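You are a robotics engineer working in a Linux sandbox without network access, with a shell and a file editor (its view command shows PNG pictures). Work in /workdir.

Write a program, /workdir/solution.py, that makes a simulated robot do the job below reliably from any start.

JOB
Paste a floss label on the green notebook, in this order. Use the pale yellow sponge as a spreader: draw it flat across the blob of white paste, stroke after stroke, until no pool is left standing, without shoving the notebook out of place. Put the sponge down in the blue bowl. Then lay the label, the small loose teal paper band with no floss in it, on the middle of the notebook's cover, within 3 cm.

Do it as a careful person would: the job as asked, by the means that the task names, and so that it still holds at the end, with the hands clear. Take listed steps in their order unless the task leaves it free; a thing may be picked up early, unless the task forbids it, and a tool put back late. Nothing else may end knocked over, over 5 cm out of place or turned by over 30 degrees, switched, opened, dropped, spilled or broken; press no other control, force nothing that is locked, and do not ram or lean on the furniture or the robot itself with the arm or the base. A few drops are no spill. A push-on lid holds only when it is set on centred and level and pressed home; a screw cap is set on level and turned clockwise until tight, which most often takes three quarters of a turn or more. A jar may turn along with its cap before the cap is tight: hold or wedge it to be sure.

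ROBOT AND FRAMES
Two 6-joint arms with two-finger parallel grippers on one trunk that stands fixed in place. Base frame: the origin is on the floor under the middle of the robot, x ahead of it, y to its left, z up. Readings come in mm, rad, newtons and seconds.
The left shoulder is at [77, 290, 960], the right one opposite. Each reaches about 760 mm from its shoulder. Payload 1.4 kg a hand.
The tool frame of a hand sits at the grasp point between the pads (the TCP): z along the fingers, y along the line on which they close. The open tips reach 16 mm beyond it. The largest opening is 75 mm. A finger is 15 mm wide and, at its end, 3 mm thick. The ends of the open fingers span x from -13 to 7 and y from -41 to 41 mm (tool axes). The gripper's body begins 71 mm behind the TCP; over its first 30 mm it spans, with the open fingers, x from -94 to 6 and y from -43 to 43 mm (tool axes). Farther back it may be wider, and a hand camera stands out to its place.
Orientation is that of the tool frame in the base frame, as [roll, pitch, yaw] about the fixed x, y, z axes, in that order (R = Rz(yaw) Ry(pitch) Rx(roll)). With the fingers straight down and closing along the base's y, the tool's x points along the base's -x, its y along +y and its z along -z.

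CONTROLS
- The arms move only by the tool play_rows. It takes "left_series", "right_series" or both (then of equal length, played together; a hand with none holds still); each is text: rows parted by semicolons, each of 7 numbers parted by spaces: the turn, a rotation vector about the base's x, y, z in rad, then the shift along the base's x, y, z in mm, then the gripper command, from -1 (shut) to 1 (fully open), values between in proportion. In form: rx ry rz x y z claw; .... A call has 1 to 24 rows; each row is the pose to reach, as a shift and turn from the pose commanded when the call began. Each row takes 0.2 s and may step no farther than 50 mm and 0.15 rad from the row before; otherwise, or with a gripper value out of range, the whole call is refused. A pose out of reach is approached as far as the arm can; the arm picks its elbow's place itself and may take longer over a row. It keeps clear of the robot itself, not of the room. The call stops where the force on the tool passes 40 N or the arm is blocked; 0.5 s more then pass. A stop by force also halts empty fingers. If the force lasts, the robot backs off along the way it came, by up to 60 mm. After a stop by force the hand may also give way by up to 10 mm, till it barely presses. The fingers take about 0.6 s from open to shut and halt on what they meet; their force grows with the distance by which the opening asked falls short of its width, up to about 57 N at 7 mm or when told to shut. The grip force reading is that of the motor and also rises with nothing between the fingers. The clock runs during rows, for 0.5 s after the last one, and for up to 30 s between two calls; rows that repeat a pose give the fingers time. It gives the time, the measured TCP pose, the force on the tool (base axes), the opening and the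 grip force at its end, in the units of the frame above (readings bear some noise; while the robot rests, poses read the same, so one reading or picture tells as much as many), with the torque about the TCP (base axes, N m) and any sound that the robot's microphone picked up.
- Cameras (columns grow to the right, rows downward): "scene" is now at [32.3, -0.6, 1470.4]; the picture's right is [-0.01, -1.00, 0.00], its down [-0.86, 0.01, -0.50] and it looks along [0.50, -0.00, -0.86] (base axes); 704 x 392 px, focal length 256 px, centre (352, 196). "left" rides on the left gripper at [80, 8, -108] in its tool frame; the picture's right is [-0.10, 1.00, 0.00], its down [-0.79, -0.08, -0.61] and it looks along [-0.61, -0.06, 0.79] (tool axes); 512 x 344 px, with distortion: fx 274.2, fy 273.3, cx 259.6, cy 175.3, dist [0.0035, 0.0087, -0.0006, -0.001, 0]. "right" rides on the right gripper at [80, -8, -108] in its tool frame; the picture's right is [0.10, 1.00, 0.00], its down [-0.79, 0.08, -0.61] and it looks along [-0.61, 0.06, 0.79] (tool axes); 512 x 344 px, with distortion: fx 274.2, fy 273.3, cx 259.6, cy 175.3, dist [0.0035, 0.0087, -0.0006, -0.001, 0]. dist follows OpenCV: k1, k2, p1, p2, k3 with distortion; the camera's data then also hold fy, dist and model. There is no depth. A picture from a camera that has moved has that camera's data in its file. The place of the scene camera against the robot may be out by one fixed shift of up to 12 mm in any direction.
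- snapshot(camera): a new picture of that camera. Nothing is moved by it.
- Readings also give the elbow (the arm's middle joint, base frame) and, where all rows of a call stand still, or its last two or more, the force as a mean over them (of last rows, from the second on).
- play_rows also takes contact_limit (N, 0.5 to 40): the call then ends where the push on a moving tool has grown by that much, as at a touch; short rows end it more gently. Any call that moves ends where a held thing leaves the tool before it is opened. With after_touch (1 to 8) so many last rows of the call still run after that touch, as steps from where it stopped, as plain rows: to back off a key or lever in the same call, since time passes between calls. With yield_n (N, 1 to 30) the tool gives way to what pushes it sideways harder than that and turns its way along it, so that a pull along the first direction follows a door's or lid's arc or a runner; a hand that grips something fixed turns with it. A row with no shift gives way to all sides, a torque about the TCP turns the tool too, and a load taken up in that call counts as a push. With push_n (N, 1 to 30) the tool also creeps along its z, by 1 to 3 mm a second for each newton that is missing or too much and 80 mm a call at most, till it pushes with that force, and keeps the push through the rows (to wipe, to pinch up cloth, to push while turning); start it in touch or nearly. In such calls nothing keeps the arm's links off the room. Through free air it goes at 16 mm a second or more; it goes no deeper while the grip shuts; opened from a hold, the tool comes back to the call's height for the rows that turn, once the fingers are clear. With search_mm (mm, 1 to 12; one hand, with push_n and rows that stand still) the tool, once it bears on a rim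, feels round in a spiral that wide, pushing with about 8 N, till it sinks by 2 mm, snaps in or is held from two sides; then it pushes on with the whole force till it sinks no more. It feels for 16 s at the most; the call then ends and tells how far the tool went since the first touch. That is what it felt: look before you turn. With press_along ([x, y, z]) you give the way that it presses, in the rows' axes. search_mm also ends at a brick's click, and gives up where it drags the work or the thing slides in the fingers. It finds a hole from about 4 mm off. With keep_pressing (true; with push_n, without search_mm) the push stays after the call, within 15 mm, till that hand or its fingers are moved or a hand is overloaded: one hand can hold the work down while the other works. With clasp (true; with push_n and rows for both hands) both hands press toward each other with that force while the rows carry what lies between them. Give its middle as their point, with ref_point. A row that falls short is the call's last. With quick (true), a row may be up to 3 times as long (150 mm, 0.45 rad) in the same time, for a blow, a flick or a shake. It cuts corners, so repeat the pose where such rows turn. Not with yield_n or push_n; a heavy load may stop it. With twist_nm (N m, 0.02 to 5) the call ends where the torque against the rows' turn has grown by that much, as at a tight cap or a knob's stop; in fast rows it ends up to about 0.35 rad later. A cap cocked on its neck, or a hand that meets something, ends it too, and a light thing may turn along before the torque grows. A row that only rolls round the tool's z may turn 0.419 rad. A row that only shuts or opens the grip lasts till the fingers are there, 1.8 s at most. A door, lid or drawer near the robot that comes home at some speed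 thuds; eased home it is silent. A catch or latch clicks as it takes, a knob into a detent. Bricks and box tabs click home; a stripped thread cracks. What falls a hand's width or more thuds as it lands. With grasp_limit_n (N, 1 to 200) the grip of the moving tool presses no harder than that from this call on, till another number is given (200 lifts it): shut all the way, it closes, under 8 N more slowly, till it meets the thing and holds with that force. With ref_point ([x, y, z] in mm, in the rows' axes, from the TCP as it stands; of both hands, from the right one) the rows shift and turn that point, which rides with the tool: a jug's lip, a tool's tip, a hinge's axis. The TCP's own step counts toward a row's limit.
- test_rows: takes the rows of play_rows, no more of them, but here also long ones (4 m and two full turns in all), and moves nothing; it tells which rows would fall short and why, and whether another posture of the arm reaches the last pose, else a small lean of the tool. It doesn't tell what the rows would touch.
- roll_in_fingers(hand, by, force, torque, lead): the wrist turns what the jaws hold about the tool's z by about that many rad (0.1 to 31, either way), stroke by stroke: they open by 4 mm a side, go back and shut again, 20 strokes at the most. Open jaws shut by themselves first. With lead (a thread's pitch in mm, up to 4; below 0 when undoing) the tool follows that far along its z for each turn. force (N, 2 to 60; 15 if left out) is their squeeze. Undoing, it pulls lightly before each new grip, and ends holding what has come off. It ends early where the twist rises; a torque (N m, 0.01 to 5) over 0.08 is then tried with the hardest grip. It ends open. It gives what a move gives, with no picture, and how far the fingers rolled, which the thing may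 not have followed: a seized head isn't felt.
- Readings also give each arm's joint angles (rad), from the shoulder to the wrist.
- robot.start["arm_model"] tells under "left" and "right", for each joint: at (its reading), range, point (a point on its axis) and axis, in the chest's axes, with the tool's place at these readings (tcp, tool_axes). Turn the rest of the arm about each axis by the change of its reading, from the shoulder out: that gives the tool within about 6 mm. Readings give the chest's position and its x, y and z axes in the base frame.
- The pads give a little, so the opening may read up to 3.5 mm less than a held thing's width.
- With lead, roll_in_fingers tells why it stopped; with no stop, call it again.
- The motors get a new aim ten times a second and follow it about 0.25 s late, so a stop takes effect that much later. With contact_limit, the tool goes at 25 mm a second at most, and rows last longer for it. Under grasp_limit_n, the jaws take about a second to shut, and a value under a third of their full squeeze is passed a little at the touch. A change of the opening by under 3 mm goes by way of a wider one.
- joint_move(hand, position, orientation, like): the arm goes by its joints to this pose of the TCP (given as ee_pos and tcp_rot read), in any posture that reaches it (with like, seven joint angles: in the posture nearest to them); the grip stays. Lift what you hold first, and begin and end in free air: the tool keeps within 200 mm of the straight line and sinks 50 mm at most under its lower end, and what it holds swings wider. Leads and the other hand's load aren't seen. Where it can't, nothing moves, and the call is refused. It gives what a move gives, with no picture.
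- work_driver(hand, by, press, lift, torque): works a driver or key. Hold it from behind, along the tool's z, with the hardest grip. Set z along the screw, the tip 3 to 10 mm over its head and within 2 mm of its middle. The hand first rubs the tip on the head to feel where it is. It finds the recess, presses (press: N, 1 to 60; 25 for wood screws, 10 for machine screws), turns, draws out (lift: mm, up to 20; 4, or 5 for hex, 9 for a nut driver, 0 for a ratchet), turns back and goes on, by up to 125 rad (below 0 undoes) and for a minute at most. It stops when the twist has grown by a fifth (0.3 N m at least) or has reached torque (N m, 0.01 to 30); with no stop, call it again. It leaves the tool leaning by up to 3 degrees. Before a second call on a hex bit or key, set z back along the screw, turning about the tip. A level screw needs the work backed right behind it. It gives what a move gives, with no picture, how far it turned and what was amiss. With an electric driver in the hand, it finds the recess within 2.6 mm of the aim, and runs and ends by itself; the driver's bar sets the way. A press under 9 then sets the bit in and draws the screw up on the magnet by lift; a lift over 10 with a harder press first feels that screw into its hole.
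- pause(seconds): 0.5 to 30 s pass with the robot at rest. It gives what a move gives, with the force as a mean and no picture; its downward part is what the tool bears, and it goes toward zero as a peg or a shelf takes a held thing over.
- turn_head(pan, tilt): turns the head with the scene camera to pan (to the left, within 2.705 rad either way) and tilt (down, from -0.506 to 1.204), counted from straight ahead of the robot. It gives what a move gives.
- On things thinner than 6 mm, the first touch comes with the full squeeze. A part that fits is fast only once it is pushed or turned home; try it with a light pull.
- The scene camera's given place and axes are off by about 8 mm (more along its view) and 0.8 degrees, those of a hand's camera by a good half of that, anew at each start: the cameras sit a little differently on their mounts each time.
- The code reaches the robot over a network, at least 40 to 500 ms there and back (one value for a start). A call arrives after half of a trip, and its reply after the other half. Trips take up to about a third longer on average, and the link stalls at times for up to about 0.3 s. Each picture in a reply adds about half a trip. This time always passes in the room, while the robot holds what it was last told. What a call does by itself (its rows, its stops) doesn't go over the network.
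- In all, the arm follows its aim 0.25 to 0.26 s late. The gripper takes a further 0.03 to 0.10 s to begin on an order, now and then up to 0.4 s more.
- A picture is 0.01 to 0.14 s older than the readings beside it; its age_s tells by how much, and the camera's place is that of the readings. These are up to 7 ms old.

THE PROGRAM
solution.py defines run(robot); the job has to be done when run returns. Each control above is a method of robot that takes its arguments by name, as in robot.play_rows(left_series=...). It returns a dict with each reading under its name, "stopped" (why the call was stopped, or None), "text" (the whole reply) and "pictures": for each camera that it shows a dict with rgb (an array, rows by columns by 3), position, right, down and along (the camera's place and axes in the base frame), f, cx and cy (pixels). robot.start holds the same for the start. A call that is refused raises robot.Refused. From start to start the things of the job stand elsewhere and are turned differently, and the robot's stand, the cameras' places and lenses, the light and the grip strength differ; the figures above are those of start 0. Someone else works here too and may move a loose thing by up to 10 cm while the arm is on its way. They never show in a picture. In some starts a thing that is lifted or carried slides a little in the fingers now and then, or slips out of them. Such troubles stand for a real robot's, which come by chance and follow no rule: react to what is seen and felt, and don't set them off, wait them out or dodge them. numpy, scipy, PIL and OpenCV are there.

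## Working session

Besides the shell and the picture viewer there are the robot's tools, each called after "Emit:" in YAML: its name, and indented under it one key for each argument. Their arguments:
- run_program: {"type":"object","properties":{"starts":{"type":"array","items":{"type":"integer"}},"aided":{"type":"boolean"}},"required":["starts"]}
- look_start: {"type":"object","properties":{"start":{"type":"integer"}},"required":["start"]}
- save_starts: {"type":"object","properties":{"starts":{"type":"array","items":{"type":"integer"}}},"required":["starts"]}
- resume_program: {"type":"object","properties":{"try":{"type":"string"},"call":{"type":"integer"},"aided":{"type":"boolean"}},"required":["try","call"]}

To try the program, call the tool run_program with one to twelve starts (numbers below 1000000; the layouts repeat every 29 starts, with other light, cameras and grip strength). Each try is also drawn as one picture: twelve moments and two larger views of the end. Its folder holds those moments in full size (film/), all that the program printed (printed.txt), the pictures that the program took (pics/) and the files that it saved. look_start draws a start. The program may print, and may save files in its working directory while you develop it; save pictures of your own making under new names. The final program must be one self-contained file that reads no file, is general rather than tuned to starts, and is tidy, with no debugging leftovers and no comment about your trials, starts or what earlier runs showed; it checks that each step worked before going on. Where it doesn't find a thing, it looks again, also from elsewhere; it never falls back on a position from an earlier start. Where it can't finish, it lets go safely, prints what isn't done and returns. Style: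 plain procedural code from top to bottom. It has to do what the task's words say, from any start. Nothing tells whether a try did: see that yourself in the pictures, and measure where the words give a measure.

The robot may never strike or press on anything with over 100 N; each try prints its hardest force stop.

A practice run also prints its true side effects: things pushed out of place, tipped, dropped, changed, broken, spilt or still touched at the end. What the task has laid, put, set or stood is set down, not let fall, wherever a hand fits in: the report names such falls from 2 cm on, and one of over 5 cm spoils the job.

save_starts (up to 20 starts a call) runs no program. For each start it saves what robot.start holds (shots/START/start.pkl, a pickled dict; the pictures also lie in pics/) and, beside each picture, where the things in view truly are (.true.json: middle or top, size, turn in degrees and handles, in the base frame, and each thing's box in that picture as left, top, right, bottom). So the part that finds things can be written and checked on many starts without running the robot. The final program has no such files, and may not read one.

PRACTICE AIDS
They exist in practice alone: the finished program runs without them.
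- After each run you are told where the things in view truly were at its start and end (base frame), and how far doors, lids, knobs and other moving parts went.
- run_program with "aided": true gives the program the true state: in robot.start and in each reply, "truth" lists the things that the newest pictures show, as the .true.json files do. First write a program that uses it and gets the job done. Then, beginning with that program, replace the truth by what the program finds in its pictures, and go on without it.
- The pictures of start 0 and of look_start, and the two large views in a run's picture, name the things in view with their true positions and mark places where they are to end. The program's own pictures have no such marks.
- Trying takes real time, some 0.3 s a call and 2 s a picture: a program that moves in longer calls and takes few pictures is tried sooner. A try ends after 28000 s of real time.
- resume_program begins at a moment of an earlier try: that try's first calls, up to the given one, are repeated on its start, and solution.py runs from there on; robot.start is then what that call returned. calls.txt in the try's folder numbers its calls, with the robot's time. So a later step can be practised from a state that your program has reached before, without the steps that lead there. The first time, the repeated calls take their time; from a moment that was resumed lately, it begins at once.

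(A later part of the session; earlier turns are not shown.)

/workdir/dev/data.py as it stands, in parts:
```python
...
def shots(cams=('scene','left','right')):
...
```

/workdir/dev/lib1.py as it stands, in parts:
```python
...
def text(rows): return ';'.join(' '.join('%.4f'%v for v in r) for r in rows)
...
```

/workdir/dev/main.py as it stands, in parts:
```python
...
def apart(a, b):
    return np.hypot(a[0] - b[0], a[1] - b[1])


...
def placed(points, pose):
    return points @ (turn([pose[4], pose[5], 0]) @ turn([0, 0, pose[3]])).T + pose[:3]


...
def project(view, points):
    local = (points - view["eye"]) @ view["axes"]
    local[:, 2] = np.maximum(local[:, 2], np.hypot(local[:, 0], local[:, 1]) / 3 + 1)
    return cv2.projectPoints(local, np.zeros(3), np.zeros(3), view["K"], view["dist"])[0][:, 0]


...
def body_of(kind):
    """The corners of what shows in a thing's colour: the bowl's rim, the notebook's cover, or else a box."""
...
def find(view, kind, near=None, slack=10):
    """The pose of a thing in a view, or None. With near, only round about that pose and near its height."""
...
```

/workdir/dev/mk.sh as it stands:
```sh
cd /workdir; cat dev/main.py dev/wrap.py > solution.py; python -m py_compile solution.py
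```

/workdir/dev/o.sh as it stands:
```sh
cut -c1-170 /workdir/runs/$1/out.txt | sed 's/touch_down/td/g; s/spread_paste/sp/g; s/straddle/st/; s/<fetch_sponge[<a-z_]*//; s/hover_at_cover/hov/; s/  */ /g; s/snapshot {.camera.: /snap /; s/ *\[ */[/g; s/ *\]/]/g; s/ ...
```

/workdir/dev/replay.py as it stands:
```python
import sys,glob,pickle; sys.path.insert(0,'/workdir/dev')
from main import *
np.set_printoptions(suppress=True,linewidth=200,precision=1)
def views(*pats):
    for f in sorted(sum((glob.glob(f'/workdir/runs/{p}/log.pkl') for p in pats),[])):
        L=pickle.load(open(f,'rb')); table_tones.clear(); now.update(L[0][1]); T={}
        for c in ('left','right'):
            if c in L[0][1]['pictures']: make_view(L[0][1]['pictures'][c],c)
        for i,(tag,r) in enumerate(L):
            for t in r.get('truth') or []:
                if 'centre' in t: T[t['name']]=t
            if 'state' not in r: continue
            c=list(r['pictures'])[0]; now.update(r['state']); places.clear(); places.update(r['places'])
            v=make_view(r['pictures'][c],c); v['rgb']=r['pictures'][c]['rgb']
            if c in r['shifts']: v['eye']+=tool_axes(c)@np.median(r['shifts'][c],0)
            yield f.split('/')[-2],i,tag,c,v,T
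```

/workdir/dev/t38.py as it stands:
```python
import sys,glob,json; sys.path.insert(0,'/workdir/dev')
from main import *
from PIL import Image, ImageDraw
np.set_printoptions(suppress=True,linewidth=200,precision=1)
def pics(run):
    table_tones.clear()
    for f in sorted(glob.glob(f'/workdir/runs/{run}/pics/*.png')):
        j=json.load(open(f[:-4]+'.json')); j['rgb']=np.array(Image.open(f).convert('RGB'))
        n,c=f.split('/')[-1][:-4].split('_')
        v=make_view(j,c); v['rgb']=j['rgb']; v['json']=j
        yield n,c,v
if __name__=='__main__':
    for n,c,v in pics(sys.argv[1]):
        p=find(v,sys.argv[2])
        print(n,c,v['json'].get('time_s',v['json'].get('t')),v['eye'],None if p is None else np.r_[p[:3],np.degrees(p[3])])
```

View /workdir/pics/h.png

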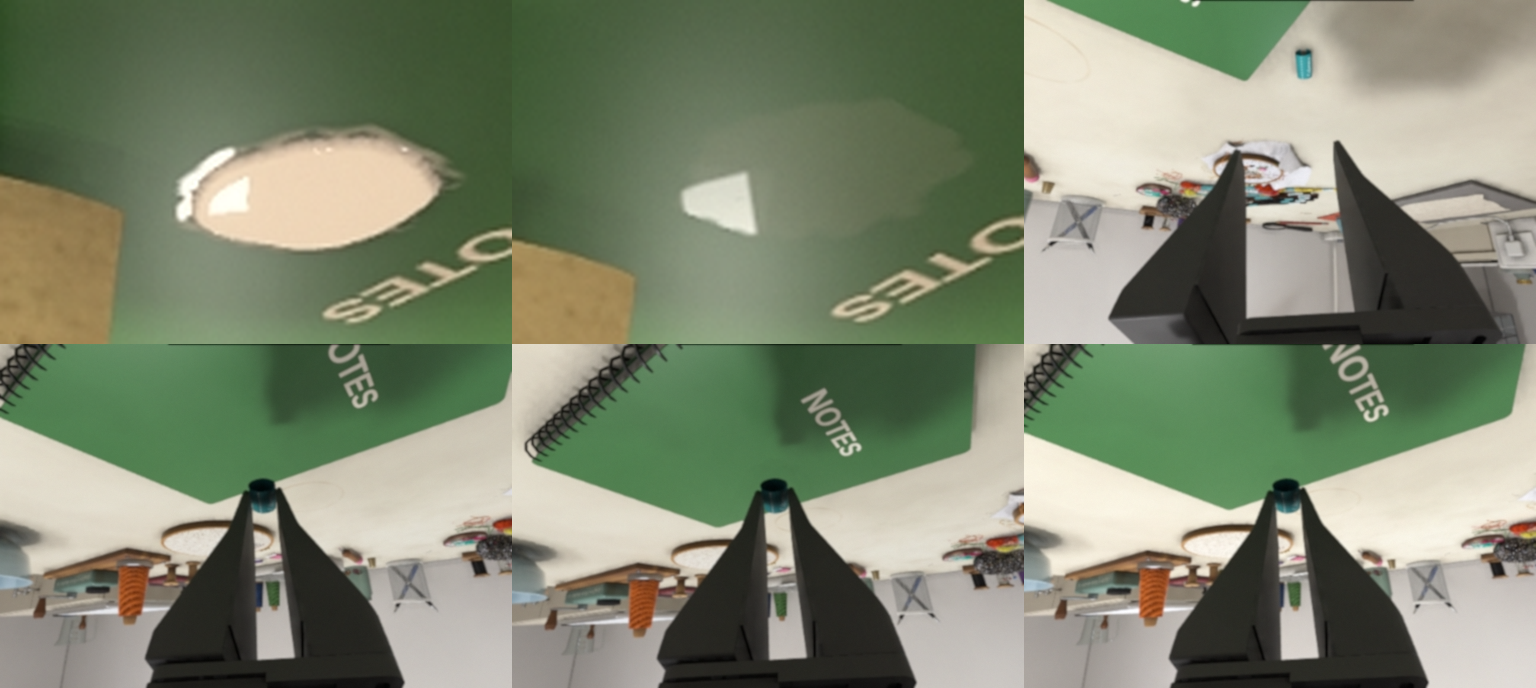

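```bash
cd /workdir; cat > dev/t39.py <<'E'
from t38 import *
runs=sorted(d.split('/')[-1] for p in sys.argv[1:] for d in glob.glob('/workdir/runs/'+p))
W=min(10,len(runs)); S=150
out=Image.new('RGB',(S*W,S*3*((len(runs)+W-1)//W))); d=ImageDraw.Draw(out)
def crop(v,nb,half=60):
    g=np.mgrid[half:-half:S*1j,half:-half:S*1j].reshape(2,-1).T
    uv=project(v,np.c_[g+nb[:2],np.full(len(g),nb[2]+12)]).astype(np.float32).reshape(S,S,2)
    return Image.fromarray(cv2.remap(v['rgb'],uv[...,0],uv[...,1],cv2.INTER_LINEAR))
for k,run in enumerate(runs):
    near=None; shots=[]; last=None; stowed=False
    for n,c,v in pics(run):
        if c=='scene' and n!='000':
            p=find(v,'notebook')
            if p is not None: near=p; last=crop(v,p)
            if shots: stowed=True
        elif c=='right' and near is not None and not stowed and apart(v['eye'],near)<190:
            p=find(v,'notebook',near)
            if p is not None:
                uv=project(v,p[None,:3]+[0,0,12])[0]
                if 20<uv[0]<490 and 10<uv[1]<200: shots.append(crop(v,p))
    x,y=S*(k%W),3*S*(k//W)
    if shots: out.paste(shots[0],(x,y)); out.paste(shots[-1],(x,y+S))
    out.paste(last,(x,y+2*S)); d.text((x+2,y+2),run[4:],fill=(255,255,0))
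out.save('/workdir/pics/h.png')
E
cd dev; python t39.py '027*'
```

```text
(no output)
```

View /workdir/pics/h.png

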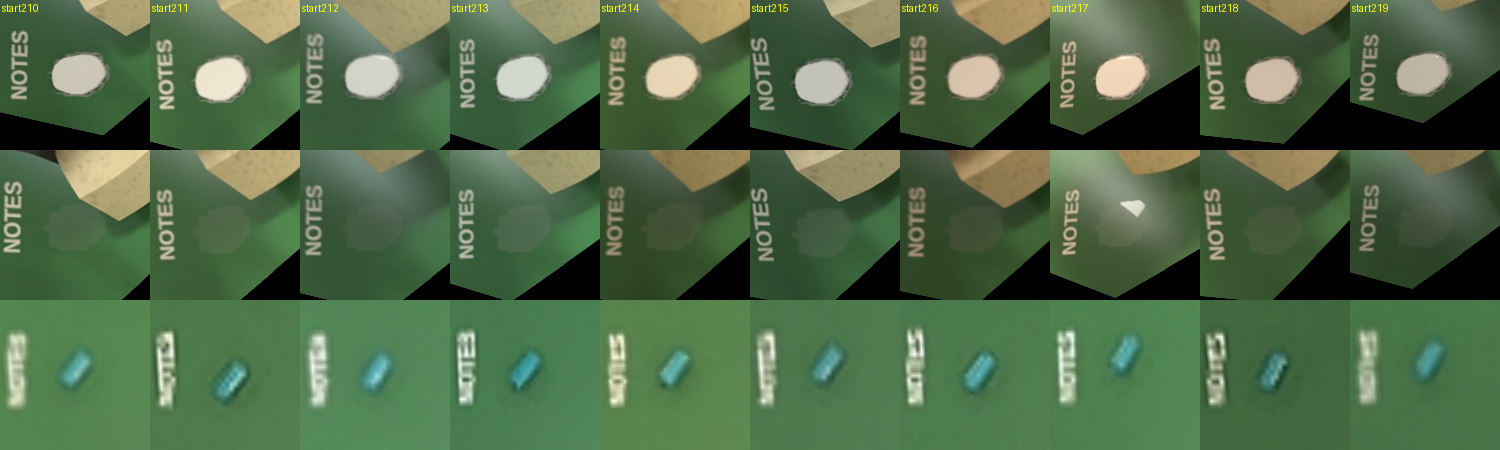

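Emit:
run_program:
  starts: [220,221,222,223,224,225,226,227,228,229]

```text
start 220: the program ran to its end; ended at 178 s after 119 calls; force stops 0; side effects: none; picture: runs/028_start220/film.png
truly, at the start (base frame, mm): dabbing sponge middle [423.0, -129.0, 774.0]; empty skein band middle [395.0, 211.0, 763.0], turned -19.0 degrees; pattern notebook middle [540.0, 50.0, 766.0], turned 0.0 degrees; water bowl middle [511.0, -332.0, 788.0], turned 74.0 degrees
truly, at the end (base frame, mm): dabbing sponge middle [517.0, -328.0, 780.0]; water bowl top [511.0, -332.0, 765.0], turned 74.0 degrees; empty skein band middle [543.0, 48.0, 776.0], turned -46.0 degrees; pattern notebook middle [540.0, 50.0, 766.0], turned 0.0 degrees; water bowl middle [511.0, -332.0, 788.0], turned 74.0 degrees
truly, parts that move: winder chuck turns from 0 (shut) to 360 (open) degrees: 0 at the start, 0 to 0 on the way, 0 at the end; practice hoop screw turns from -360 (shut) to 0 (open) degrees: 0 at the start, 0 to 0 on the way, 0 at the end; winder crank turns from 0 (shut) to 360 (open) degrees: 0 at the start, 0 to 0 on the way, 0 at the end
Done: the label lies 5 mm from the middle of the cover.

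start 221: the program ran to its end; ended at 188 s after 128 calls; force stops 0; side effects: pattern book was pushed out of place; picture: runs/028_start221/film.png
truly, at the start (base frame, mm): dabbing sponge middle [366.0, -111.0, 774.0]; water bowl top [500.0, -356.0, 765.0], turned 83.0 degrees; empty skein band middle [440.0, 343.0, 763.0], turned 133.0 degrees; pattern notebook middle [490.0, 50.0, 766.0], turned 0.0 degrees; water bowl middle [500.0, -356.0, 788.0], turned 83.0 degrees; practice hoop middle [690.0, -148.0, 765.0], turned -70.0 degrees; floss cone middle [665.0, -320.0, 824.0], turned -90.0 degrees
truly, at the end (base frame, mm): dabbing sponge middle [503.0, -355.0, 779.0]; water bowl top [501.0, -361.0, 765.0], turned 84.0 degrees; empty skein band middle [438.0, 52.0, 776.0], turned 124.0 degrees; pattern notebook middle [433.0, 56.0, 766.0], turned -14.0 degrees; water bowl middle [501.0, -361.0, 788.0], turned 84.0 degrees; winder crank middle [634.0, -530.0, 823.0], turned to 0.0 degrees (shut 0.0, open 360.0)
truly, parts that move: winder crank turns from 0 (shut) to 360 (open) degrees: 0 at the start, 0 to 0 on the way, 0 at the end; winder chuck turns from 0 (shut) to 360 (open) degrees: 0 at the start, 0 to 0 on the way, 0 at the end; practice hoop screw turns from -360 (shut) to 0 (open) degrees: 0 at the start, 0 to 0 on the way, 0 at the end
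Done: the label lies 7 mm from the middle of the cover.

start 222: the program ran to its end; ended at 160 s after 116 calls; force stops 0; side effects: none; picture: runs/028_start222/film.png
truly, at the start (base frame, mm): dabbing sponge middle [408.0, -193.0, 774.0]; water bowl top [473.0, -337.0, 765.0], turned -4.0 degrees; empty skein band middle [554.0, 237.0, 763.0], turned -4.0 degrees; pattern notebook middle [490.0, 0.0, 766.0], turned 0.0 degrees; water bowl middle [473.0, -337.0, 788.0], turned -4.0 degrees; practice hoop middle [690.0, -198.0, 765.0], turned -70.0 degrees
truly, at the end (base frame, mm): dabbing sponge middle [479.0, -335.0, 779.0]; water bowl top [473.0, -337.0, 765.0], turned -4.0 degrees; empty skein band middle [494.0, 0.0, 776.0], turned -54.0 degrees; pattern notebook middle [490.0, 0.0, 766.0], turned 0.0 degrees; water bowl middle [473.0, -337.0, 788.0], turned -4.0 degrees; winder crank middle [634.0, -580.0, 823.0], turned to 0.0 degrees (shut 0.0, open 360.0)
truly, parts that move: winder crank turns from 0 (shut) to 360 (open) degrees: 0 at the start, 0 to 0 on the way, 0 at the end; winder chuck turns from 0 (shut) to 360 (open) degrees: 0 at the start, 0 to 0 on the way, 0 at the end; practice hoop screw turns from -360 (shut) to 0 (open) degrees: 0 at the start, 0 to 0 on the way, 0 at the end
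Done: the label lies 5 mm from the middle of the cover.

start 223: the program ran to its end; ended at 178 s after 110 calls; force stops 0; side effects: none; picture: runs/028_start223/film.png
truly, at the start (base frame, mm): dabbing sponge middle [457.0, -75.0, 774.0]; water bowl top [484.0, -349.0, 765.0], turned 106.0 degrees; empty skein band middle [484.0, 304.0, 763.0], turned -102.0 degrees; pattern notebook middle [490.0, 100.0, 766.0], turned 0.0 degrees; water bowl middle [484.0, -349.0, 788.0], turned 106.0 degrees; floss cone middle [665.0, -270.0, 824.0], turned -90.0 degrees; practice hoop middle [690.0, -98.0, 765.0], turned -70.0 degrees
truly, at the end (base frame, mm): dabbing sponge middle [486.0, -350.0, 779.0]; water bowl top [484.0, -349.0, 765.0], turned 106.0 degrees; empty skein band middle [491.0, 97.0, 776.0], turned -44.0 degrees; pattern notebook middle [490.0, 100.0, 766.0], turned 0.0 degrees; water bowl middle [484.0, -349.0, 788.0], turned 106.0 degrees; winder crank middle [634.0, -480.0, 823.0], turned to 0.0 degrees (shut 0.0, open 360.0)
truly, parts that move: winder crank turns from 0 (shut) to 360 (open) degrees: 0 at the start, 0 to 0 on the way, 0 at the end; winder chuck turns from 0 (shut) to 360 (open) degrees: 0 at the start, 0 to 0 on the way, 0 at the end; hoop thumb screw turns from -360 (shut) to 360 (open) degrees: -0 at the start, -0 to -0 on the way, -0 at the end; practice hoop screw turns from -360 (shut) to 0 (open) degrees: 0 at the start, 0 to 0 on the way, 0 at the end
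Done: the label lies 4 mm from the middle of the cover.

start 224: the program ran to its end; ended at 164 s after 106 calls; force stops 0; side effects: none; picture: runs/028_start224/film.png
truly, at the start (base frame, mm): dabbing sponge middle [319.0, -117.0, 774.0]; water bowl top [377.0, -316.0, 765.0], turned 146.0 degrees; empty skein band middle [432.0, 363.0, 763.0], turned -39.0 degrees; pattern notebook middle [440.0, 50.0, 766.0], turned 0.0 degrees; water bowl middle [377.0, -316.0, 788.0], turned 146.0 degrees; floss cone middle [615.0, -320.0, 824.0], turned -90.0 degrees; practice hoop middle [640.0, -148.0, 765.0], turned -70.0 degrees
truly, at the end (base frame, mm): dabbing sponge middle [384.0, -318.0, 779.0]; water bowl top [377.0, -316.0, 765.0], turned 146.0 degrees; empty skein band middle [444.0, 44.0, 776.0], turned -56.0 degrees; pattern notebook middle [440.0, 50.0, 766.0], turned 0.0 degrees; water bowl middle [377.0, -316.0, 788.0], turned 146.0 degrees; winder crank middle [584.0, -530.0, 823.0], turned to 0.0 degrees (shut 0.0, open 360.0); winder chuck middle [615.0, -430.0, 806.0], turned to 0.0 degrees (shut 0.0, open 360.0); floss cone middle [615.0, -320.0, 824.0], turned -90.0 degrees
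truly, parts that move: winder crank turns from 0 (shut) to 360 (open) degrees: 0 at the start, 0 to 0 on the way, 0 at the end; winder chuck turns from 0 (shut) to 360 (open) degrees: 0 at the start, 0 to 0 on the way, 0 at the end; practice hoop screw turns from -360 (shut) to 0 (open) degrees: 0 at the start, 0 to 0 on the way, 0 at the end; hoop thumb screw turns from -360 (shut) to 360 (open) degrees: -0 at the start, -0 to -0 on the way, -0 at the end
Done: the label lies 8 mm from the middle of the cover.

start 225: the program ran to its end; ended at 233 s after 152 calls; force stops 0; side effects: none; picture: runs/028_start225/film.png
truly, at the start (base frame, mm): dabbing sponge middle [402.0, -234.0, 774.0]; water bowl top [451.0, -405.0, 765.0], turned -78.0 degrees; empty skein band middle [526.0, 282.0, 763.0], turned 125.0 degrees; pattern notebook middle [490.0, 0.0, 766.0], turned 0.0 degrees; water bowl middle [451.0, -405.0, 788.0], turned -78.0 degrees
truly, at the end (base frame, mm): dabbing sponge middle [457.0, -404.0, 779.0]; water bowl top [451.0, -405.0, 765.0], turned -78.0 degrees; empty skein band middle [497.0, 0.0, 776.0], turned 124.0 degrees; pattern notebook middle [490.0, 0.0, 766.0], turned 0.0 degrees; water bowl middle [451.0, -405.0, 788.0], turned -78.0 degrees; winder crank middle [634.0, -580.0, 823.0], turned to 0.0 degrees (shut 0.0, open 360.0)
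truly, parts that move: winder crank turns from 0 (shut) to 360 (open) degrees: 0 at the start, 0 to 0 on the way, 0 at the end; winder chuck turns from 0 (shut) to 360 (open) degrees: 0 at the start, 0 to 0 on the way, 0 at the end; practice hoop screw turns from -360 (shut) to 0 (open) degrees: 0 at the start, 0 to 0 on the way, 0 at the end; hoop thumb screw turns from -360 (shut) to 360 (open) degrees: -0 at the start, -0 to -0 on the way, -0 at the end
Trying to lay the label on the cover: the label slipped out of the fingers
Done: the label lies 8 mm from the middle of the cover.

start 226: the program ran to its end; ended at 152 s after 120 calls; force stops 0; side effects: none; picture: runs/028_start226/film.png
truly, at the start (base frame, mm): dabbing sponge middle [437.0, -120.0, 774.0]; water bowl top [389.0, -332.0, 765.0], turned 178.0 degrees; empty skein band middle [576.0, 315.0, 763.0], turned -20.0 degrees; pattern notebook middle [481.0, 18.0, 766.0], turned 102.0 degrees; water bowl middle [389.0, -332.0, 788.0], turned 178.0 degrees; winder crank middle [634.0, -580.0, 823.0], turned to 0.0 degrees (shut 0.0, open 360.0); winder chuck middle [665.0, -480.0, 806.0], turned to 0.0 degrees (shut 0.0, open 360.0); floss cone middle [665.0, -370.0, 824.0], turned -90.0 degrees
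truly, at the end (base frame, mm): dabbing sponge middle [396.0, -334.0, 779.0]; water bowl top [389.0, -332.0, 765.0], turned 178.0 degrees; empty skein band middle [483.0, 23.0, 776.0], turned -52.0 degrees; pattern notebook middle [481.0, 18.0, 766.0], turned 102.0 degrees; water bowl middle [389.0, -332.0, 788.0], turned 178.0 degrees; winder crank middle [634.0, -580.0, 823.0], turned to 0.0 degrees (shut 0.0, open 360.0)
truly, parts that move: winder crank turns from 0 (shut) to 360 (open) degrees: 0 at the start, 0 to 0 on the way, 0 at the end; winder chuck turns from 0 (shut) to 360 (open) degrees: 0 at the start, 0 to 0 on the way, 0 at the end; practice hoop screw turns from -360 (shut) to 0 (open) degrees: 0 at the start, 0 to 0 on the way, 0 at the end; hoop thumb screw turns from -360 (shut) to 360 (open) degrees: -0 at the start, -0 to -0 on the way, -0 at the end
Done: the label lies 7 mm from the middle of the cover.

start 227: the program ran to its end; ended at 169 s after 113 calls; force stops 0; side effects: none; picture: runs/028_start227/film.png
truly, at the start (base frame, mm): dabbing sponge middle [445.0, -170.0, 774.0]; water bowl top [547.0, -357.0, 765.0], turned 179.0 degrees; empty skein band middle [392.0, 236.0, 763.0], turned 33.0 degrees; pattern notebook middle [490.0, 50.0, 766.0], turned 0.0 degrees; water bowl middle [547.0, -357.0, 788.0], turned 179.0 degrees; winder crank middle [634.0, -530.0, 823.0], turned to 0.0 degrees (shut 0.0, open 360.0)
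truly, at the end (base frame, mm): dabbing sponge middle [554.0, -355.0, 779.0]; water bowl top [547.0, -357.0, 765.0], turned 179.0 degrees; empty skein band middle [494.0, 46.0, 776.0], turned -50.0 degrees; pattern notebook middle [490.0, 50.0, 766.0], turned 0.0 degrees; water bowl middle [547.0, -357.0, 788.0], turned 179.0 degrees; winder crank middle [634.0, -530.0, 823.0], turned to 0.0 degrees (shut 0.0, open 360.0)
truly, parts that move: winder crank turns from 0 (shut) to 360 (open) degrees: 0 at the start, 0 to 0 on the way, 0 at the end; winder chuck turns from 0 (shut) to 360 (open) degrees: 0 at the start, 0 to 0 on the way, 0 at the end; practice hoop screw turns from -360 (shut) to 0 (open) degrees: 0 at the start, 0 to 0 on the way, 0 at the end; hoop thumb screw turns from -360 (shut) to 360 (open) degrees: -0 at the start, -0 to -0 on the way, -0 at the end
Done: the label lies 7 mm from the middle of the cover.

start 228: the program ran to its end; ended at 172 s after 102 calls; force stops 0; side effects: none; picture: runs/028_start228/film.png
truly, at the start (base frame, mm): dabbing sponge middle [411.0, -176.0, 774.0]; water bowl top [405.0, -345.0, 765.0], turned -166.0 degrees; empty skein band middle [427.0, 373.0, 763.0], turned -130.0 degrees; pattern notebook middle [440.0, 50.0, 766.0], turned 0.0 degrees; water bowl middle [405.0, -345.0, 788.0], turned -166.0 degrees; practice hoop middle [640.0, -148.0, 765.0], turned -70.0 degrees; floss cone middle [615.0, -320.0, 824.0], turned -90.0 degrees
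truly, at the end (base frame, mm): dabbing sponge middle [412.0, -347.0, 779.0]; water bowl top [405.0, -345.0, 765.0], turned -166.0 degrees; empty skein band middle [443.0, 48.0, 776.0], turned 126.0 degrees; pattern notebook middle [440.0, 49.0, 766.0], turned 0.0 degrees; water bowl middle [405.0, -345.0, 788.0], turned -166.0 degrees; winder crank middle [584.0, -530.0, 823.0], turned to 0.0 degrees (shut 0.0, open 360.0); winder chuck middle [615.0, -430.0, 806.0], turned to 0.0 degrees (shut 0.0, open 360.0); floss cone middle [615.0, -320.0, 824.0], turned -90.0 degrees
truly, parts that move: winder chuck turns from 0 (shut) to 360 (open) degrees: 0 at the start, 0 to 0 on the way, 0 at the end; winder crank turns from 0 (shut) to 360 (open) degrees: 0 at the start, 0 to 0 on the way, 0 at the end; hoop thumb screw turns from -360 (shut) to 360 (open) degrees: -0 at the start, -0 to -0 on the way, -0 at the end
Done: the label lies 5 mm from the middle of the cover.

start 229: the program ran to its end; ended at 194 s after 118 calls; force stops 0; side effects: none; picture: runs/028_start229/film.png
truly, at the start (base frame, mm): dabbing sponge middle [369.0, -154.0, 774.0]; water bowl top [342.0, -312.0, 765.0], turned -93.0 degrees; empty skein band middle [530.0, 310.0, 763.0], turned 106.0 degrees; pattern notebook middle [425.0, 42.0, 766.0], turned 180.0 degrees; water bowl middle [342.0, -312.0, 788.0], turned -93.0 degrees
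truly, at the end (base frame, mm): dabbing sponge middle [347.0, -308.0, 779.0]; water bowl top [342.0, -312.0, 765.0], turned -93.0 degrees; empty skein band middle [422.0, 31.0, 776.0], turned 119.0 degrees; pattern notebook middle [425.0, 42.0, 766.0], turned 180.0 degrees; water bowl middle [342.0, -312.0, 788.0], turned -93.0 degrees; winder crank middle [584.0, -530.0, 823.0], turned to 0.0 degrees (shut 0.0, open 360.0); winder chuck middle [615.0, -430.0, 806.0], turned to 0.0 degrees (shut 0.0, open 360.0); floss cone middle [615.0, -320.0, 824.0], turned -90.0 degrees
truly, parts that move: winder crank turns from 0 (shut) to 360 (open) degrees: 0 at the start, 0 to 0 on the way, 0 at the end; winder chuck turns from 0 (shut) to 360 (open) degrees: 0 at the start, 0 to 0 on the way, 0 at the end; practice hoop screw turns from -360 (shut) to 0 (open) degrees: 0 at the start, 0 to 0 on the way, 0 at the end; hoop thumb screw turns from -360 (shut) to 360 (open) degrees: -0 at the start, -0 to -0 on the way, -0 at the end
Done: the label lies 12 mm from the middle of the cover.
```

```bash
cd /workdir; python dev/t38.py 028_start221 notebook; cut -c1-60 runs/028_start221/calls.txt | sed -n 1,85p | awk '{printf "%s:%s:%s ", $1,$2,substr($4,1,4)}'; python - <<'E'
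from PIL import Image, ImageDraw
import glob
fs=sorted(glob.glob('/workdir/runs/028_start221/pics/*_right.png'))[1:]
W=4; out=Image.new('RGB',(384*W,258*((len(fs)+W-1)//W))); d=ImageDraw.Draw(out)
for k,f in enumerate(fs): out.paste(Image.open(f).convert('RGB').resize((384,258)),(384*(k%W),258*(k//W))); d.text((384*(k%W)+3,258*(k//W)+3),f[-13:-4],fill=(255,0,0))
out.save('/workdir/pics/h.png')
E
```

```text
000 left None [ 176.4   99.  1110.3] [498.2  62.4 756.   92.8]
000 right None [ 225.5 -145.3 1081.6] [469.5  49.1 758.4  95. ]
000 scene None [  26.     8.8 1465.4] [518.3 169.9 762.2 264.6]
005 scene None [  35.9   -0.  1474. ] [519.9  66.7 760.7  89.6]
008 right None [ 251.6 -226.5  919.7] [474.3  33.3 760.5  93.9]
010 right None [ 257.6 -237.1  876.3] None
021 right None [ 276.5 -216.   823.8] [487.2  23.7 755.5 191.8]
034 right None [453.6 -67.5 882.8] [543.5  -4.7 703.5  12.5]
037 right None [ 470.3 -116.5  826. ] [439.9 -12.5 769.2   5.2]
041 right None [485.3 -65.8 818.3] [443.1   2.4 770.    5.3]
043 right None [426.8 -84.  850.5] [438.3  21.3 762.1  83.5]
046 right None [379.7 -85.  853.4] [441.7  42.9 757.5  81.8]
058 right None [369.8 -66.4 837.4] [443.   45.5 758.5  81.4]
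070 right None [373.4 -79.7 862.2] [445.6  41.2 757.4  81.9]
073 right None [307.8  -4.7 863.3] [443.8  49.8 769.8  81. ]
077 right None [ 397.6 -277.9  907.5] None
079 right None [ 368.  -347.6  909. ] None
101 scene None [  35.9   -0.  1474. ] [462.6  71.9 761.7  75.6]
103 scene None [  35.9   -0.  1474. ] [462.8  71.9 761.6 255.7]
105 left None [345.3 438.6 964.7] [445.5  77.2 763.1  79.1]
107 left None [315.7 410.3 955.6] [442.9  76.2 762.3 259.2]
110 left None [338.6 400.6 886. ] [441.1  86.7 762.   79.1]
118 left None [349.1 394.1 854.8] [432.2  83.  762.1  78.8]
121 left None [335.5 398.4 886.3] [450.3  67.6 757.5  78.4]
130 left None [344.4 399.7 855.3] [451.7  81.9 757.7  75.8]
137 left None [373.5 133.8 907.3] [443.1  46.  757.2  78.6]
139 left None [351.8 117.8 894.9] [438.7  46.  758.4  80. ]
154 scene None [  35.9   -0.  1474. ] [462.6  71.9 761.7  75.6]
1:4.0:play 2:7.7:play 3:9.0:turn 4:9.2:snap 5:14.8:play 6:15.0:snap 7:16.8:play 8:17.0:snap 9:19.3:play 10:20.4:play 11:21.4:play 12:22.6:play 13:23.8:play 14:24.9:play 15:26.1:play 16:27.4:play 17:27.6:snap 18:29.9:play 19:31.1:play 20:32.2:play 21:33.3:play 22:34.4:play 23:38.1:play 24:39.4:play 25:40.6:play 26:43.3:play 27:43.6:snap 28:46.5:play 29:47.6:play 30:47.8:snap 31:50.8:play 32:52.1:play 33:52.4:snap 34:54.6:play 35:54.9:snap 36:56.9:play 37:57.0:snap 38:59.8:play 39:60.9:play 40:62.0:play 41:63.1:play 42:64.2:play 43:65.3:play 44:66.5:play 45:67.7:play 46:69.0:play 47:69.2:snap 48:72.7:play 49:75.3:play 50:77.8:play 51:80.6:play 52:83.2:play 53:85.8:play 54:87.0:play 55:88.1:play 56:88.3:snap 57:91.1:play 58:91.3:snap 59:93.2:play 60:97.1:play 61:97.4:snap 62:99.4:play 63:99.7:snap 64:103.1:play 65:104.2:play 66:105.3:play 67:106.4:play 68:107.5:play 69:108.7:play 70:109.8:play 71:110.9:play 72:112.1:play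 73:113.2:play 74:114.3:play 75:115.7:play 76:117.2:play 77:118.6:play 78:119.7:play 79:123.0:play 80:124.3:turn 81:124.5:snap 82:127.0:turn 83:127.2:snap 84:131.2:play 85:131.5:snap 
```

View /workdir/pics/h.png

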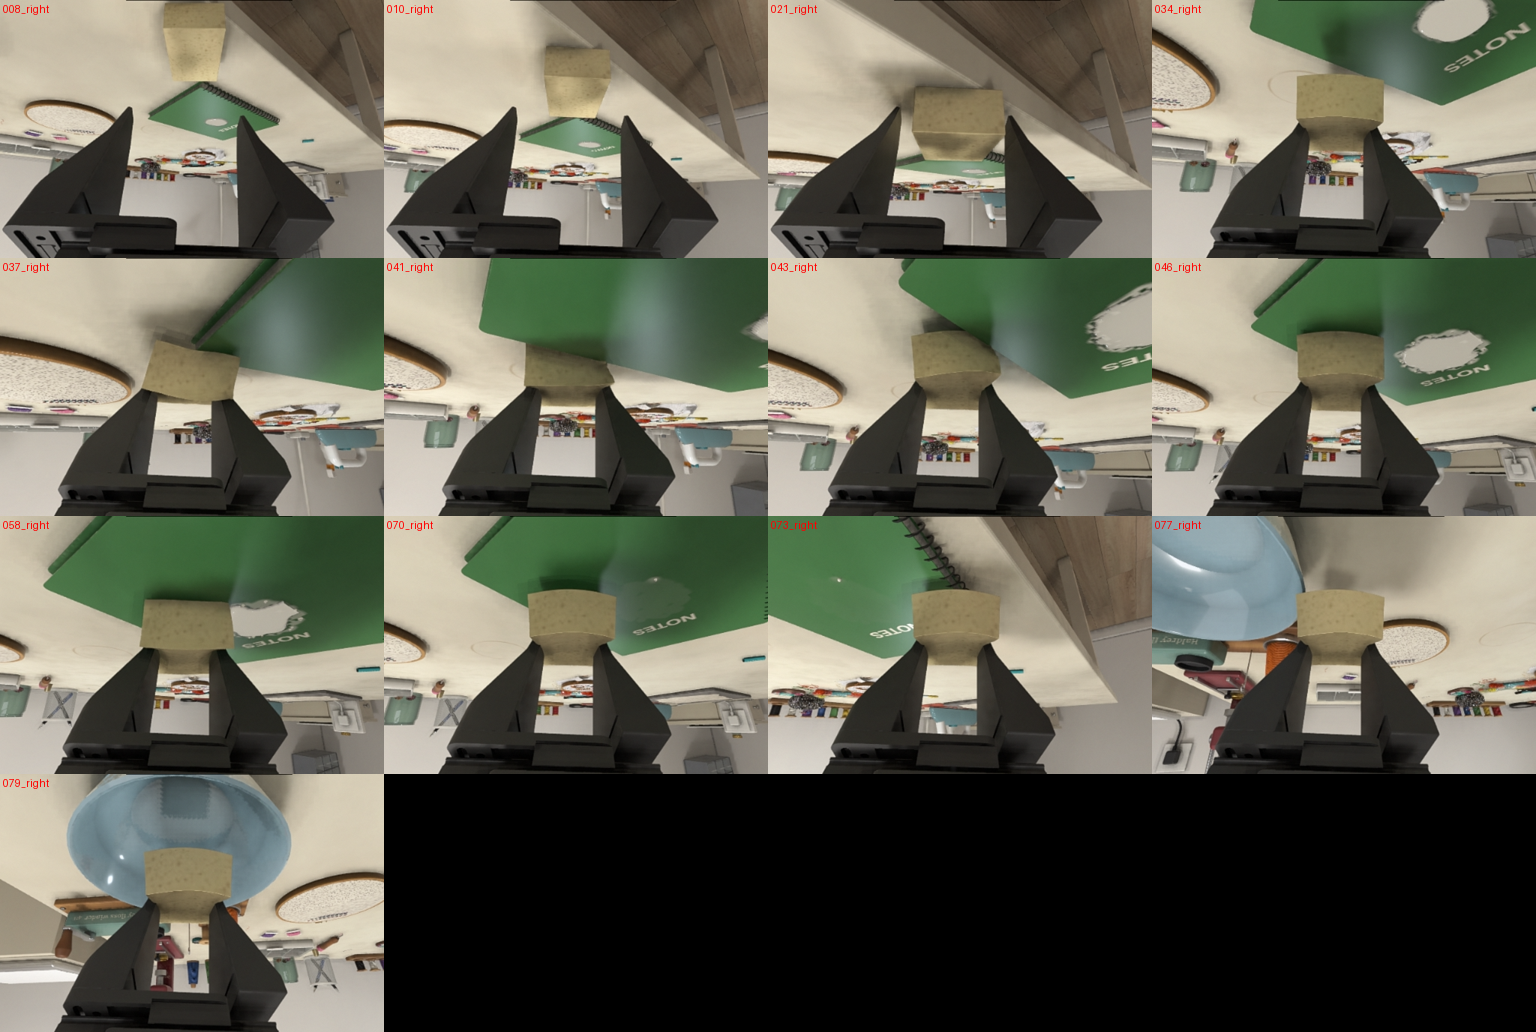

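View /workdir/runs/028_start221/film.png

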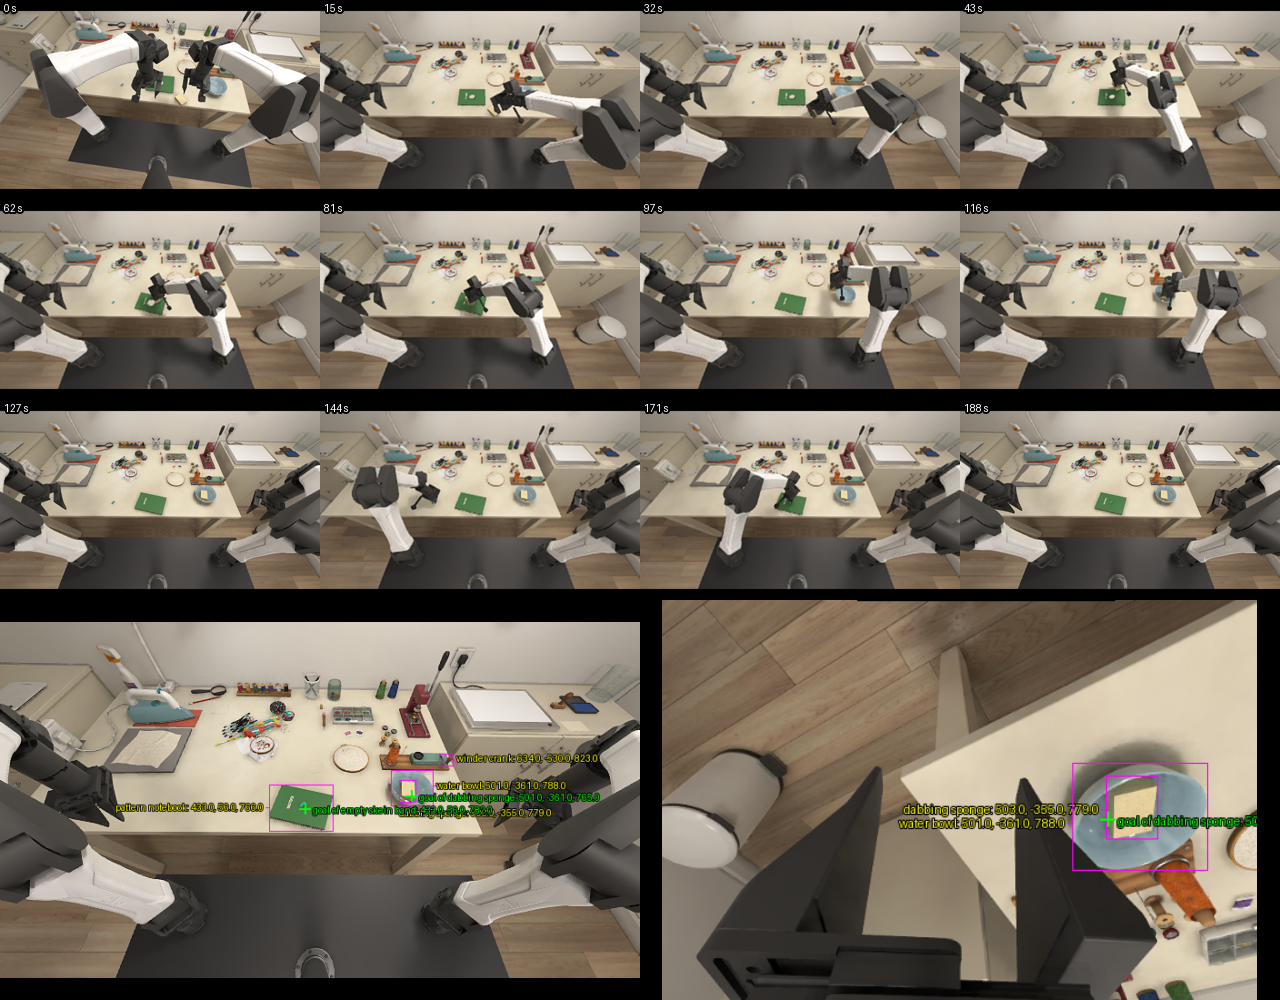

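```bash
cd /workdir; cp solution.py dev/final_v1.py; cp dev/main.py dev/main_v6.py; sh dev/mk.sh; cat dev/t26.py; cat dev/t34.py
```

```text
from replay import *
import main, main_v3
from PIL import Image
kind=sys.argv[1]
ims=[]
for a in sys.argv[2:]:
    r,n=a.split(':')
    for run,i,tag,c,v,T in views(r):
        if i!=int(n): continue
        im=v['rgb'].copy(); m=im.copy(); m[v[kind]]=(255,0,0); m[v['dark']]=(0,0,255)
        for mod,col in ((main,(255,0,255)),(main_v3,(0,255,0))):
            p=mod.find(v,kind,places.get(kind) if c!='scene' else None)
            print(a,mod.__name__,p)
            if p is not None:
                px=project(v,placed(body_of(kind),p)).astype(np.float32)
                cv2.polylines(im,[cv2.convexHull(px).round().astype(np.int32)],True,col,1)
        ims.append(np.hstack([im,m])); break
Image.fromarray(np.vstack(ims)).save('../pics/h.png')
import re,glob,sys,numpy as np
rx=re.compile(r'^\s*(\d+) t\d+ (\w) (\S*)\s+\[([^\]]*)\] \[[^\]]*\] lag \[([^\]]*)\] q (\S+) Fz (\S+)')
D={}
for f in sorted(sum((glob.glob(f'/workdir/runs/{p}*/out.txt') for p in sys.argv[1:]),[])):
    R=[]
    for l in open(f):
        m=rx.match(l)
        if m: R.append((int(m[1]),m[2],m[3],np.array(m[4].split(),float),np.array(m[5].split(),float),float(m[6]),float(m[7]),'stopped' in l))
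    for b,c in zip(R,R[1:]):
        if b[2].startswith('touch_down'): spot=b[3][2]-b[4][2]-12; k=b[2][11:30]
        if b[2].startswith('set_height<touch_down') and not c[2].startswith('set_height<touch_down'): D.setdefault(k,[]).append(b[3][2]-spot)
for k,v in D.items(): print(k,len(v),np.sort(v)[[0,1,len(v)//2,-3,-2,-1] if len(v)>3 else slice(None)].round(1))
```

Emit:
run_program:
  starts: [221]
  aided: true

```text
start 221: the program ran to its end; ended at 176 s after 120 calls; force stops 0; side effects: none; picture: runs/029_start221/film.png
truly, at the start (base frame, mm): dabbing sponge middle [366.0, -111.0, 774.0]; water bowl top [500.0, -356.0, 765.0], turned 83.0 degrees; empty skein band middle [440.0, 343.0, 763.0], turned 133.0 degrees; pattern notebook middle [490.0, 50.0, 766.0], turned 0.0 degrees; water bowl middle [500.0, -356.0, 788.0], turned 83.0 degrees; practice hoop middle [690.0, -148.0, 765.0], turned -70.0 degrees; floss cone middle [665.0, -320.0, 824.0], turned -90.0 degrees
truly, at the end (base frame, mm): dabbing sponge middle [504.0, -361.0, 779.0]; water bowl top [500.0, -356.0, 765.0], turned 83.0 degrees; empty skein band middle [495.0, 50.0, 776.0], turned 127.0 degrees; pattern notebook middle [490.0, 50.0, 766.0], turned 0.0 degrees; water bowl middle [500.0, -356.0, 788.0], turned 83.0 degrees; winder crank middle [634.0, -530.0, 823.0], turned to 0.0 degrees (shut 0.0, open 360.0)
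truly, parts that move: winder crank turns from 0 (shut) to 360 (open) degrees: 0 at the start, 0 to 0 on the way, 0 at the end; winder chuck turns from 0 (shut) to 360 (open) degrees: 0 at the start, 0 to 0 on the way, 0 at the end; practice hoop screw turns from -360 (shut) to 0 (open) degrees: 0 at the start, 0 to 0 on the way, 0 at the end
Done: the label lies 3 mm from the middle of the cover.
```

```bash
cd /workdir; sh dev/o.sh 029_start221 | grep -n "find notebook\|hov\|locate" | cut -c1-170 | head -20; cat > dev/t40.py <<'E'
from t38 import *
import main
V={n:v for n,c,v in pics('028_start221') if c!='left'}
v=V['034']; near=find(V['005'],'notebook'); print(near)
_f=main.fit_body
def fb(view,kind,patch,guesses,expected,slack):
    for g in guesses:
        p,m=_f(view,kind,patch,[g],expected,slack); print('   ',np.r_[g[:3],np.degrees(g[3])],'->',np.r_[p[:3],np.degrees(p[3:])],round(m,2))
    return _f(view,kind,patch,guesses,expected,slack)
main.fit_body=fb
p=main.find(v,'notebook',near); print(p)
im=v['rgb'].copy(); m=im.copy(); m[v['notebook']]=(255,0,0); m[v['dark']]=(0,0,255); m[v['sponge']]=(255,255,0); m[ndimage.binary_opening(v['gleam'],np.ones((5,5)))]=(0,255,255)
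for q,col in ((p,(255,0,255)),(near,(0,255,0)),(np.array([490,50,760,np.pi/2,0,0]),(255,255,0))):
    px=project(v,placed(body_of('notebook'),q)).astype(np.float32)
    cv2.polylines(im,[cv2.convexHull(px).round().astype(np.int32)],True,col,1)
Image.fromarray(np.hstack([im,m])).resize((1536,516)).save('/workdir/pics/h.png')
E
cd dev; python t40.py
```

```text
1: locate_camera[[7.1, 1.5, -3.1]]
2: locate_camera[[0.8, 6.3, 3.5]]
7: find notebook[522.1 66.7 760.5 89.6 0.3 -0.7] m[0.98] true[490, 50, 766] 0.0
13: locate_camera[[0.8, 6.3, 3.5],[1.1, 5.8, 4.2]]
37: 26 t43 r go<hov[561.6 7.3 818.4][32 -32 0] lag[-1 -2 6] q 0.949 Fz 0.2 g 38.5 3.3 
38: 27 snap 'right'} look<hov<sp
39: find notebook[531.4 1.8 706.6 11.6 2.6 1.3] m[0.91, 0.79] true[490, 50, 766] 0.0
40: 28 t46 r go<hov[573.6 -36.2 775.1][26 -36 2] lag[8 23 17] q 1.26 Fz 2.0 g 38.7 3.2 
41: 29 snap 'right'} look<hov<sp
42: find notebook[509.6 44.4 740.4 96.5 1.5 -0.2] m[0.9] true[490, 50, 766] 0.0
43: 30 t49 r go<hov[548.3 -16.1 782.3][30 -32 0] lag[0 -3 -10] q 1.206 Fz -1.0 g 38.2 3.5 
44: 31 snap 'right'} look<hov<sp
45: find notebook[497 43.8 753.5 95.1 -2.1 -0.3] m[0.91] true[490, 50, 766] 0.0
46: 32 t51 r go<hov[540.4 -15.7 799.6][31 -32 0] lag[4 -2 -6] q 1.243 Fz -2.2 g 38.2 2.8 
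47: 33 snap 'right'} look<hov<sp
48: find notebook[496.6 43.8 753.7 95.3 -1.8 -0.3] m[0.91] true[490, 50, 766] 0.0
61: find notebook[492.9 47.4 756.3 93.9 -2.8 -1.5] m[0.96] true[490, 50, 766] 0.0
69: 50 t81 r go<hov[531.5 -7.3 811.5][32 -32 0] lag[-2 2 3] q 1.264 Fz 0.6 g 38.2 3.1 
70: 51 snap 'right'} look<hov<sp
71: find notebook[500.4 42.3 753.7 95.1 -1.8 -0.4] m[0.99] true[490, 50, 766] 0.0
[519.9  66.7 760.7   1.6   0.   -0. ]
    [551.1 -15.3 760.7   8. ] -> [542.5  -3.3 703.7  11.6   2.6   1.3] 0.95
    [551.1 -15.3 760.7  53. ] -> [517.7 -79.6 752.4  97.1   1.8  -1. ] 0.85
    [551.1 -15.3 760.7  98. ] -> [542.5  -3.3 703.7  11.6   2.6   1.3] 0.95
    [551.1 -15.3 760.7 143. ] -> [517.7 -79.6 752.4 277.1   1.8  -1. ] 0.85
    [519.9  66.7 760.7  89.6] -> [587.6  42.6 703.6  92.3  -2.   11. ] 0.77
    [496.2  87.9 760.7  77.2] -> [532.1 142.4 725.2  85.9 -13.4  -1.2] 0.8
    [496.2  87.9 760.7 122.2] -> [567.4 101.  739.2 160.5  -6.    0.3] 0.7
    [496.2  87.9 760.7 167.2] -> [490.9 121.9 733.8 182.6  -6.4  -0.4] 0.8
    [496.2  87.9 760.7 212.2] -> [490.9 121.9 733.8 182.6  -6.4  -0.4] 0.8
    [519.9  66.7 760.7  89.6] -> [567.4 101.  739.2 160.5  -6.    0.3] 0.7
[542.5  -3.3 703.7   0.2   0.    0. ]
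```

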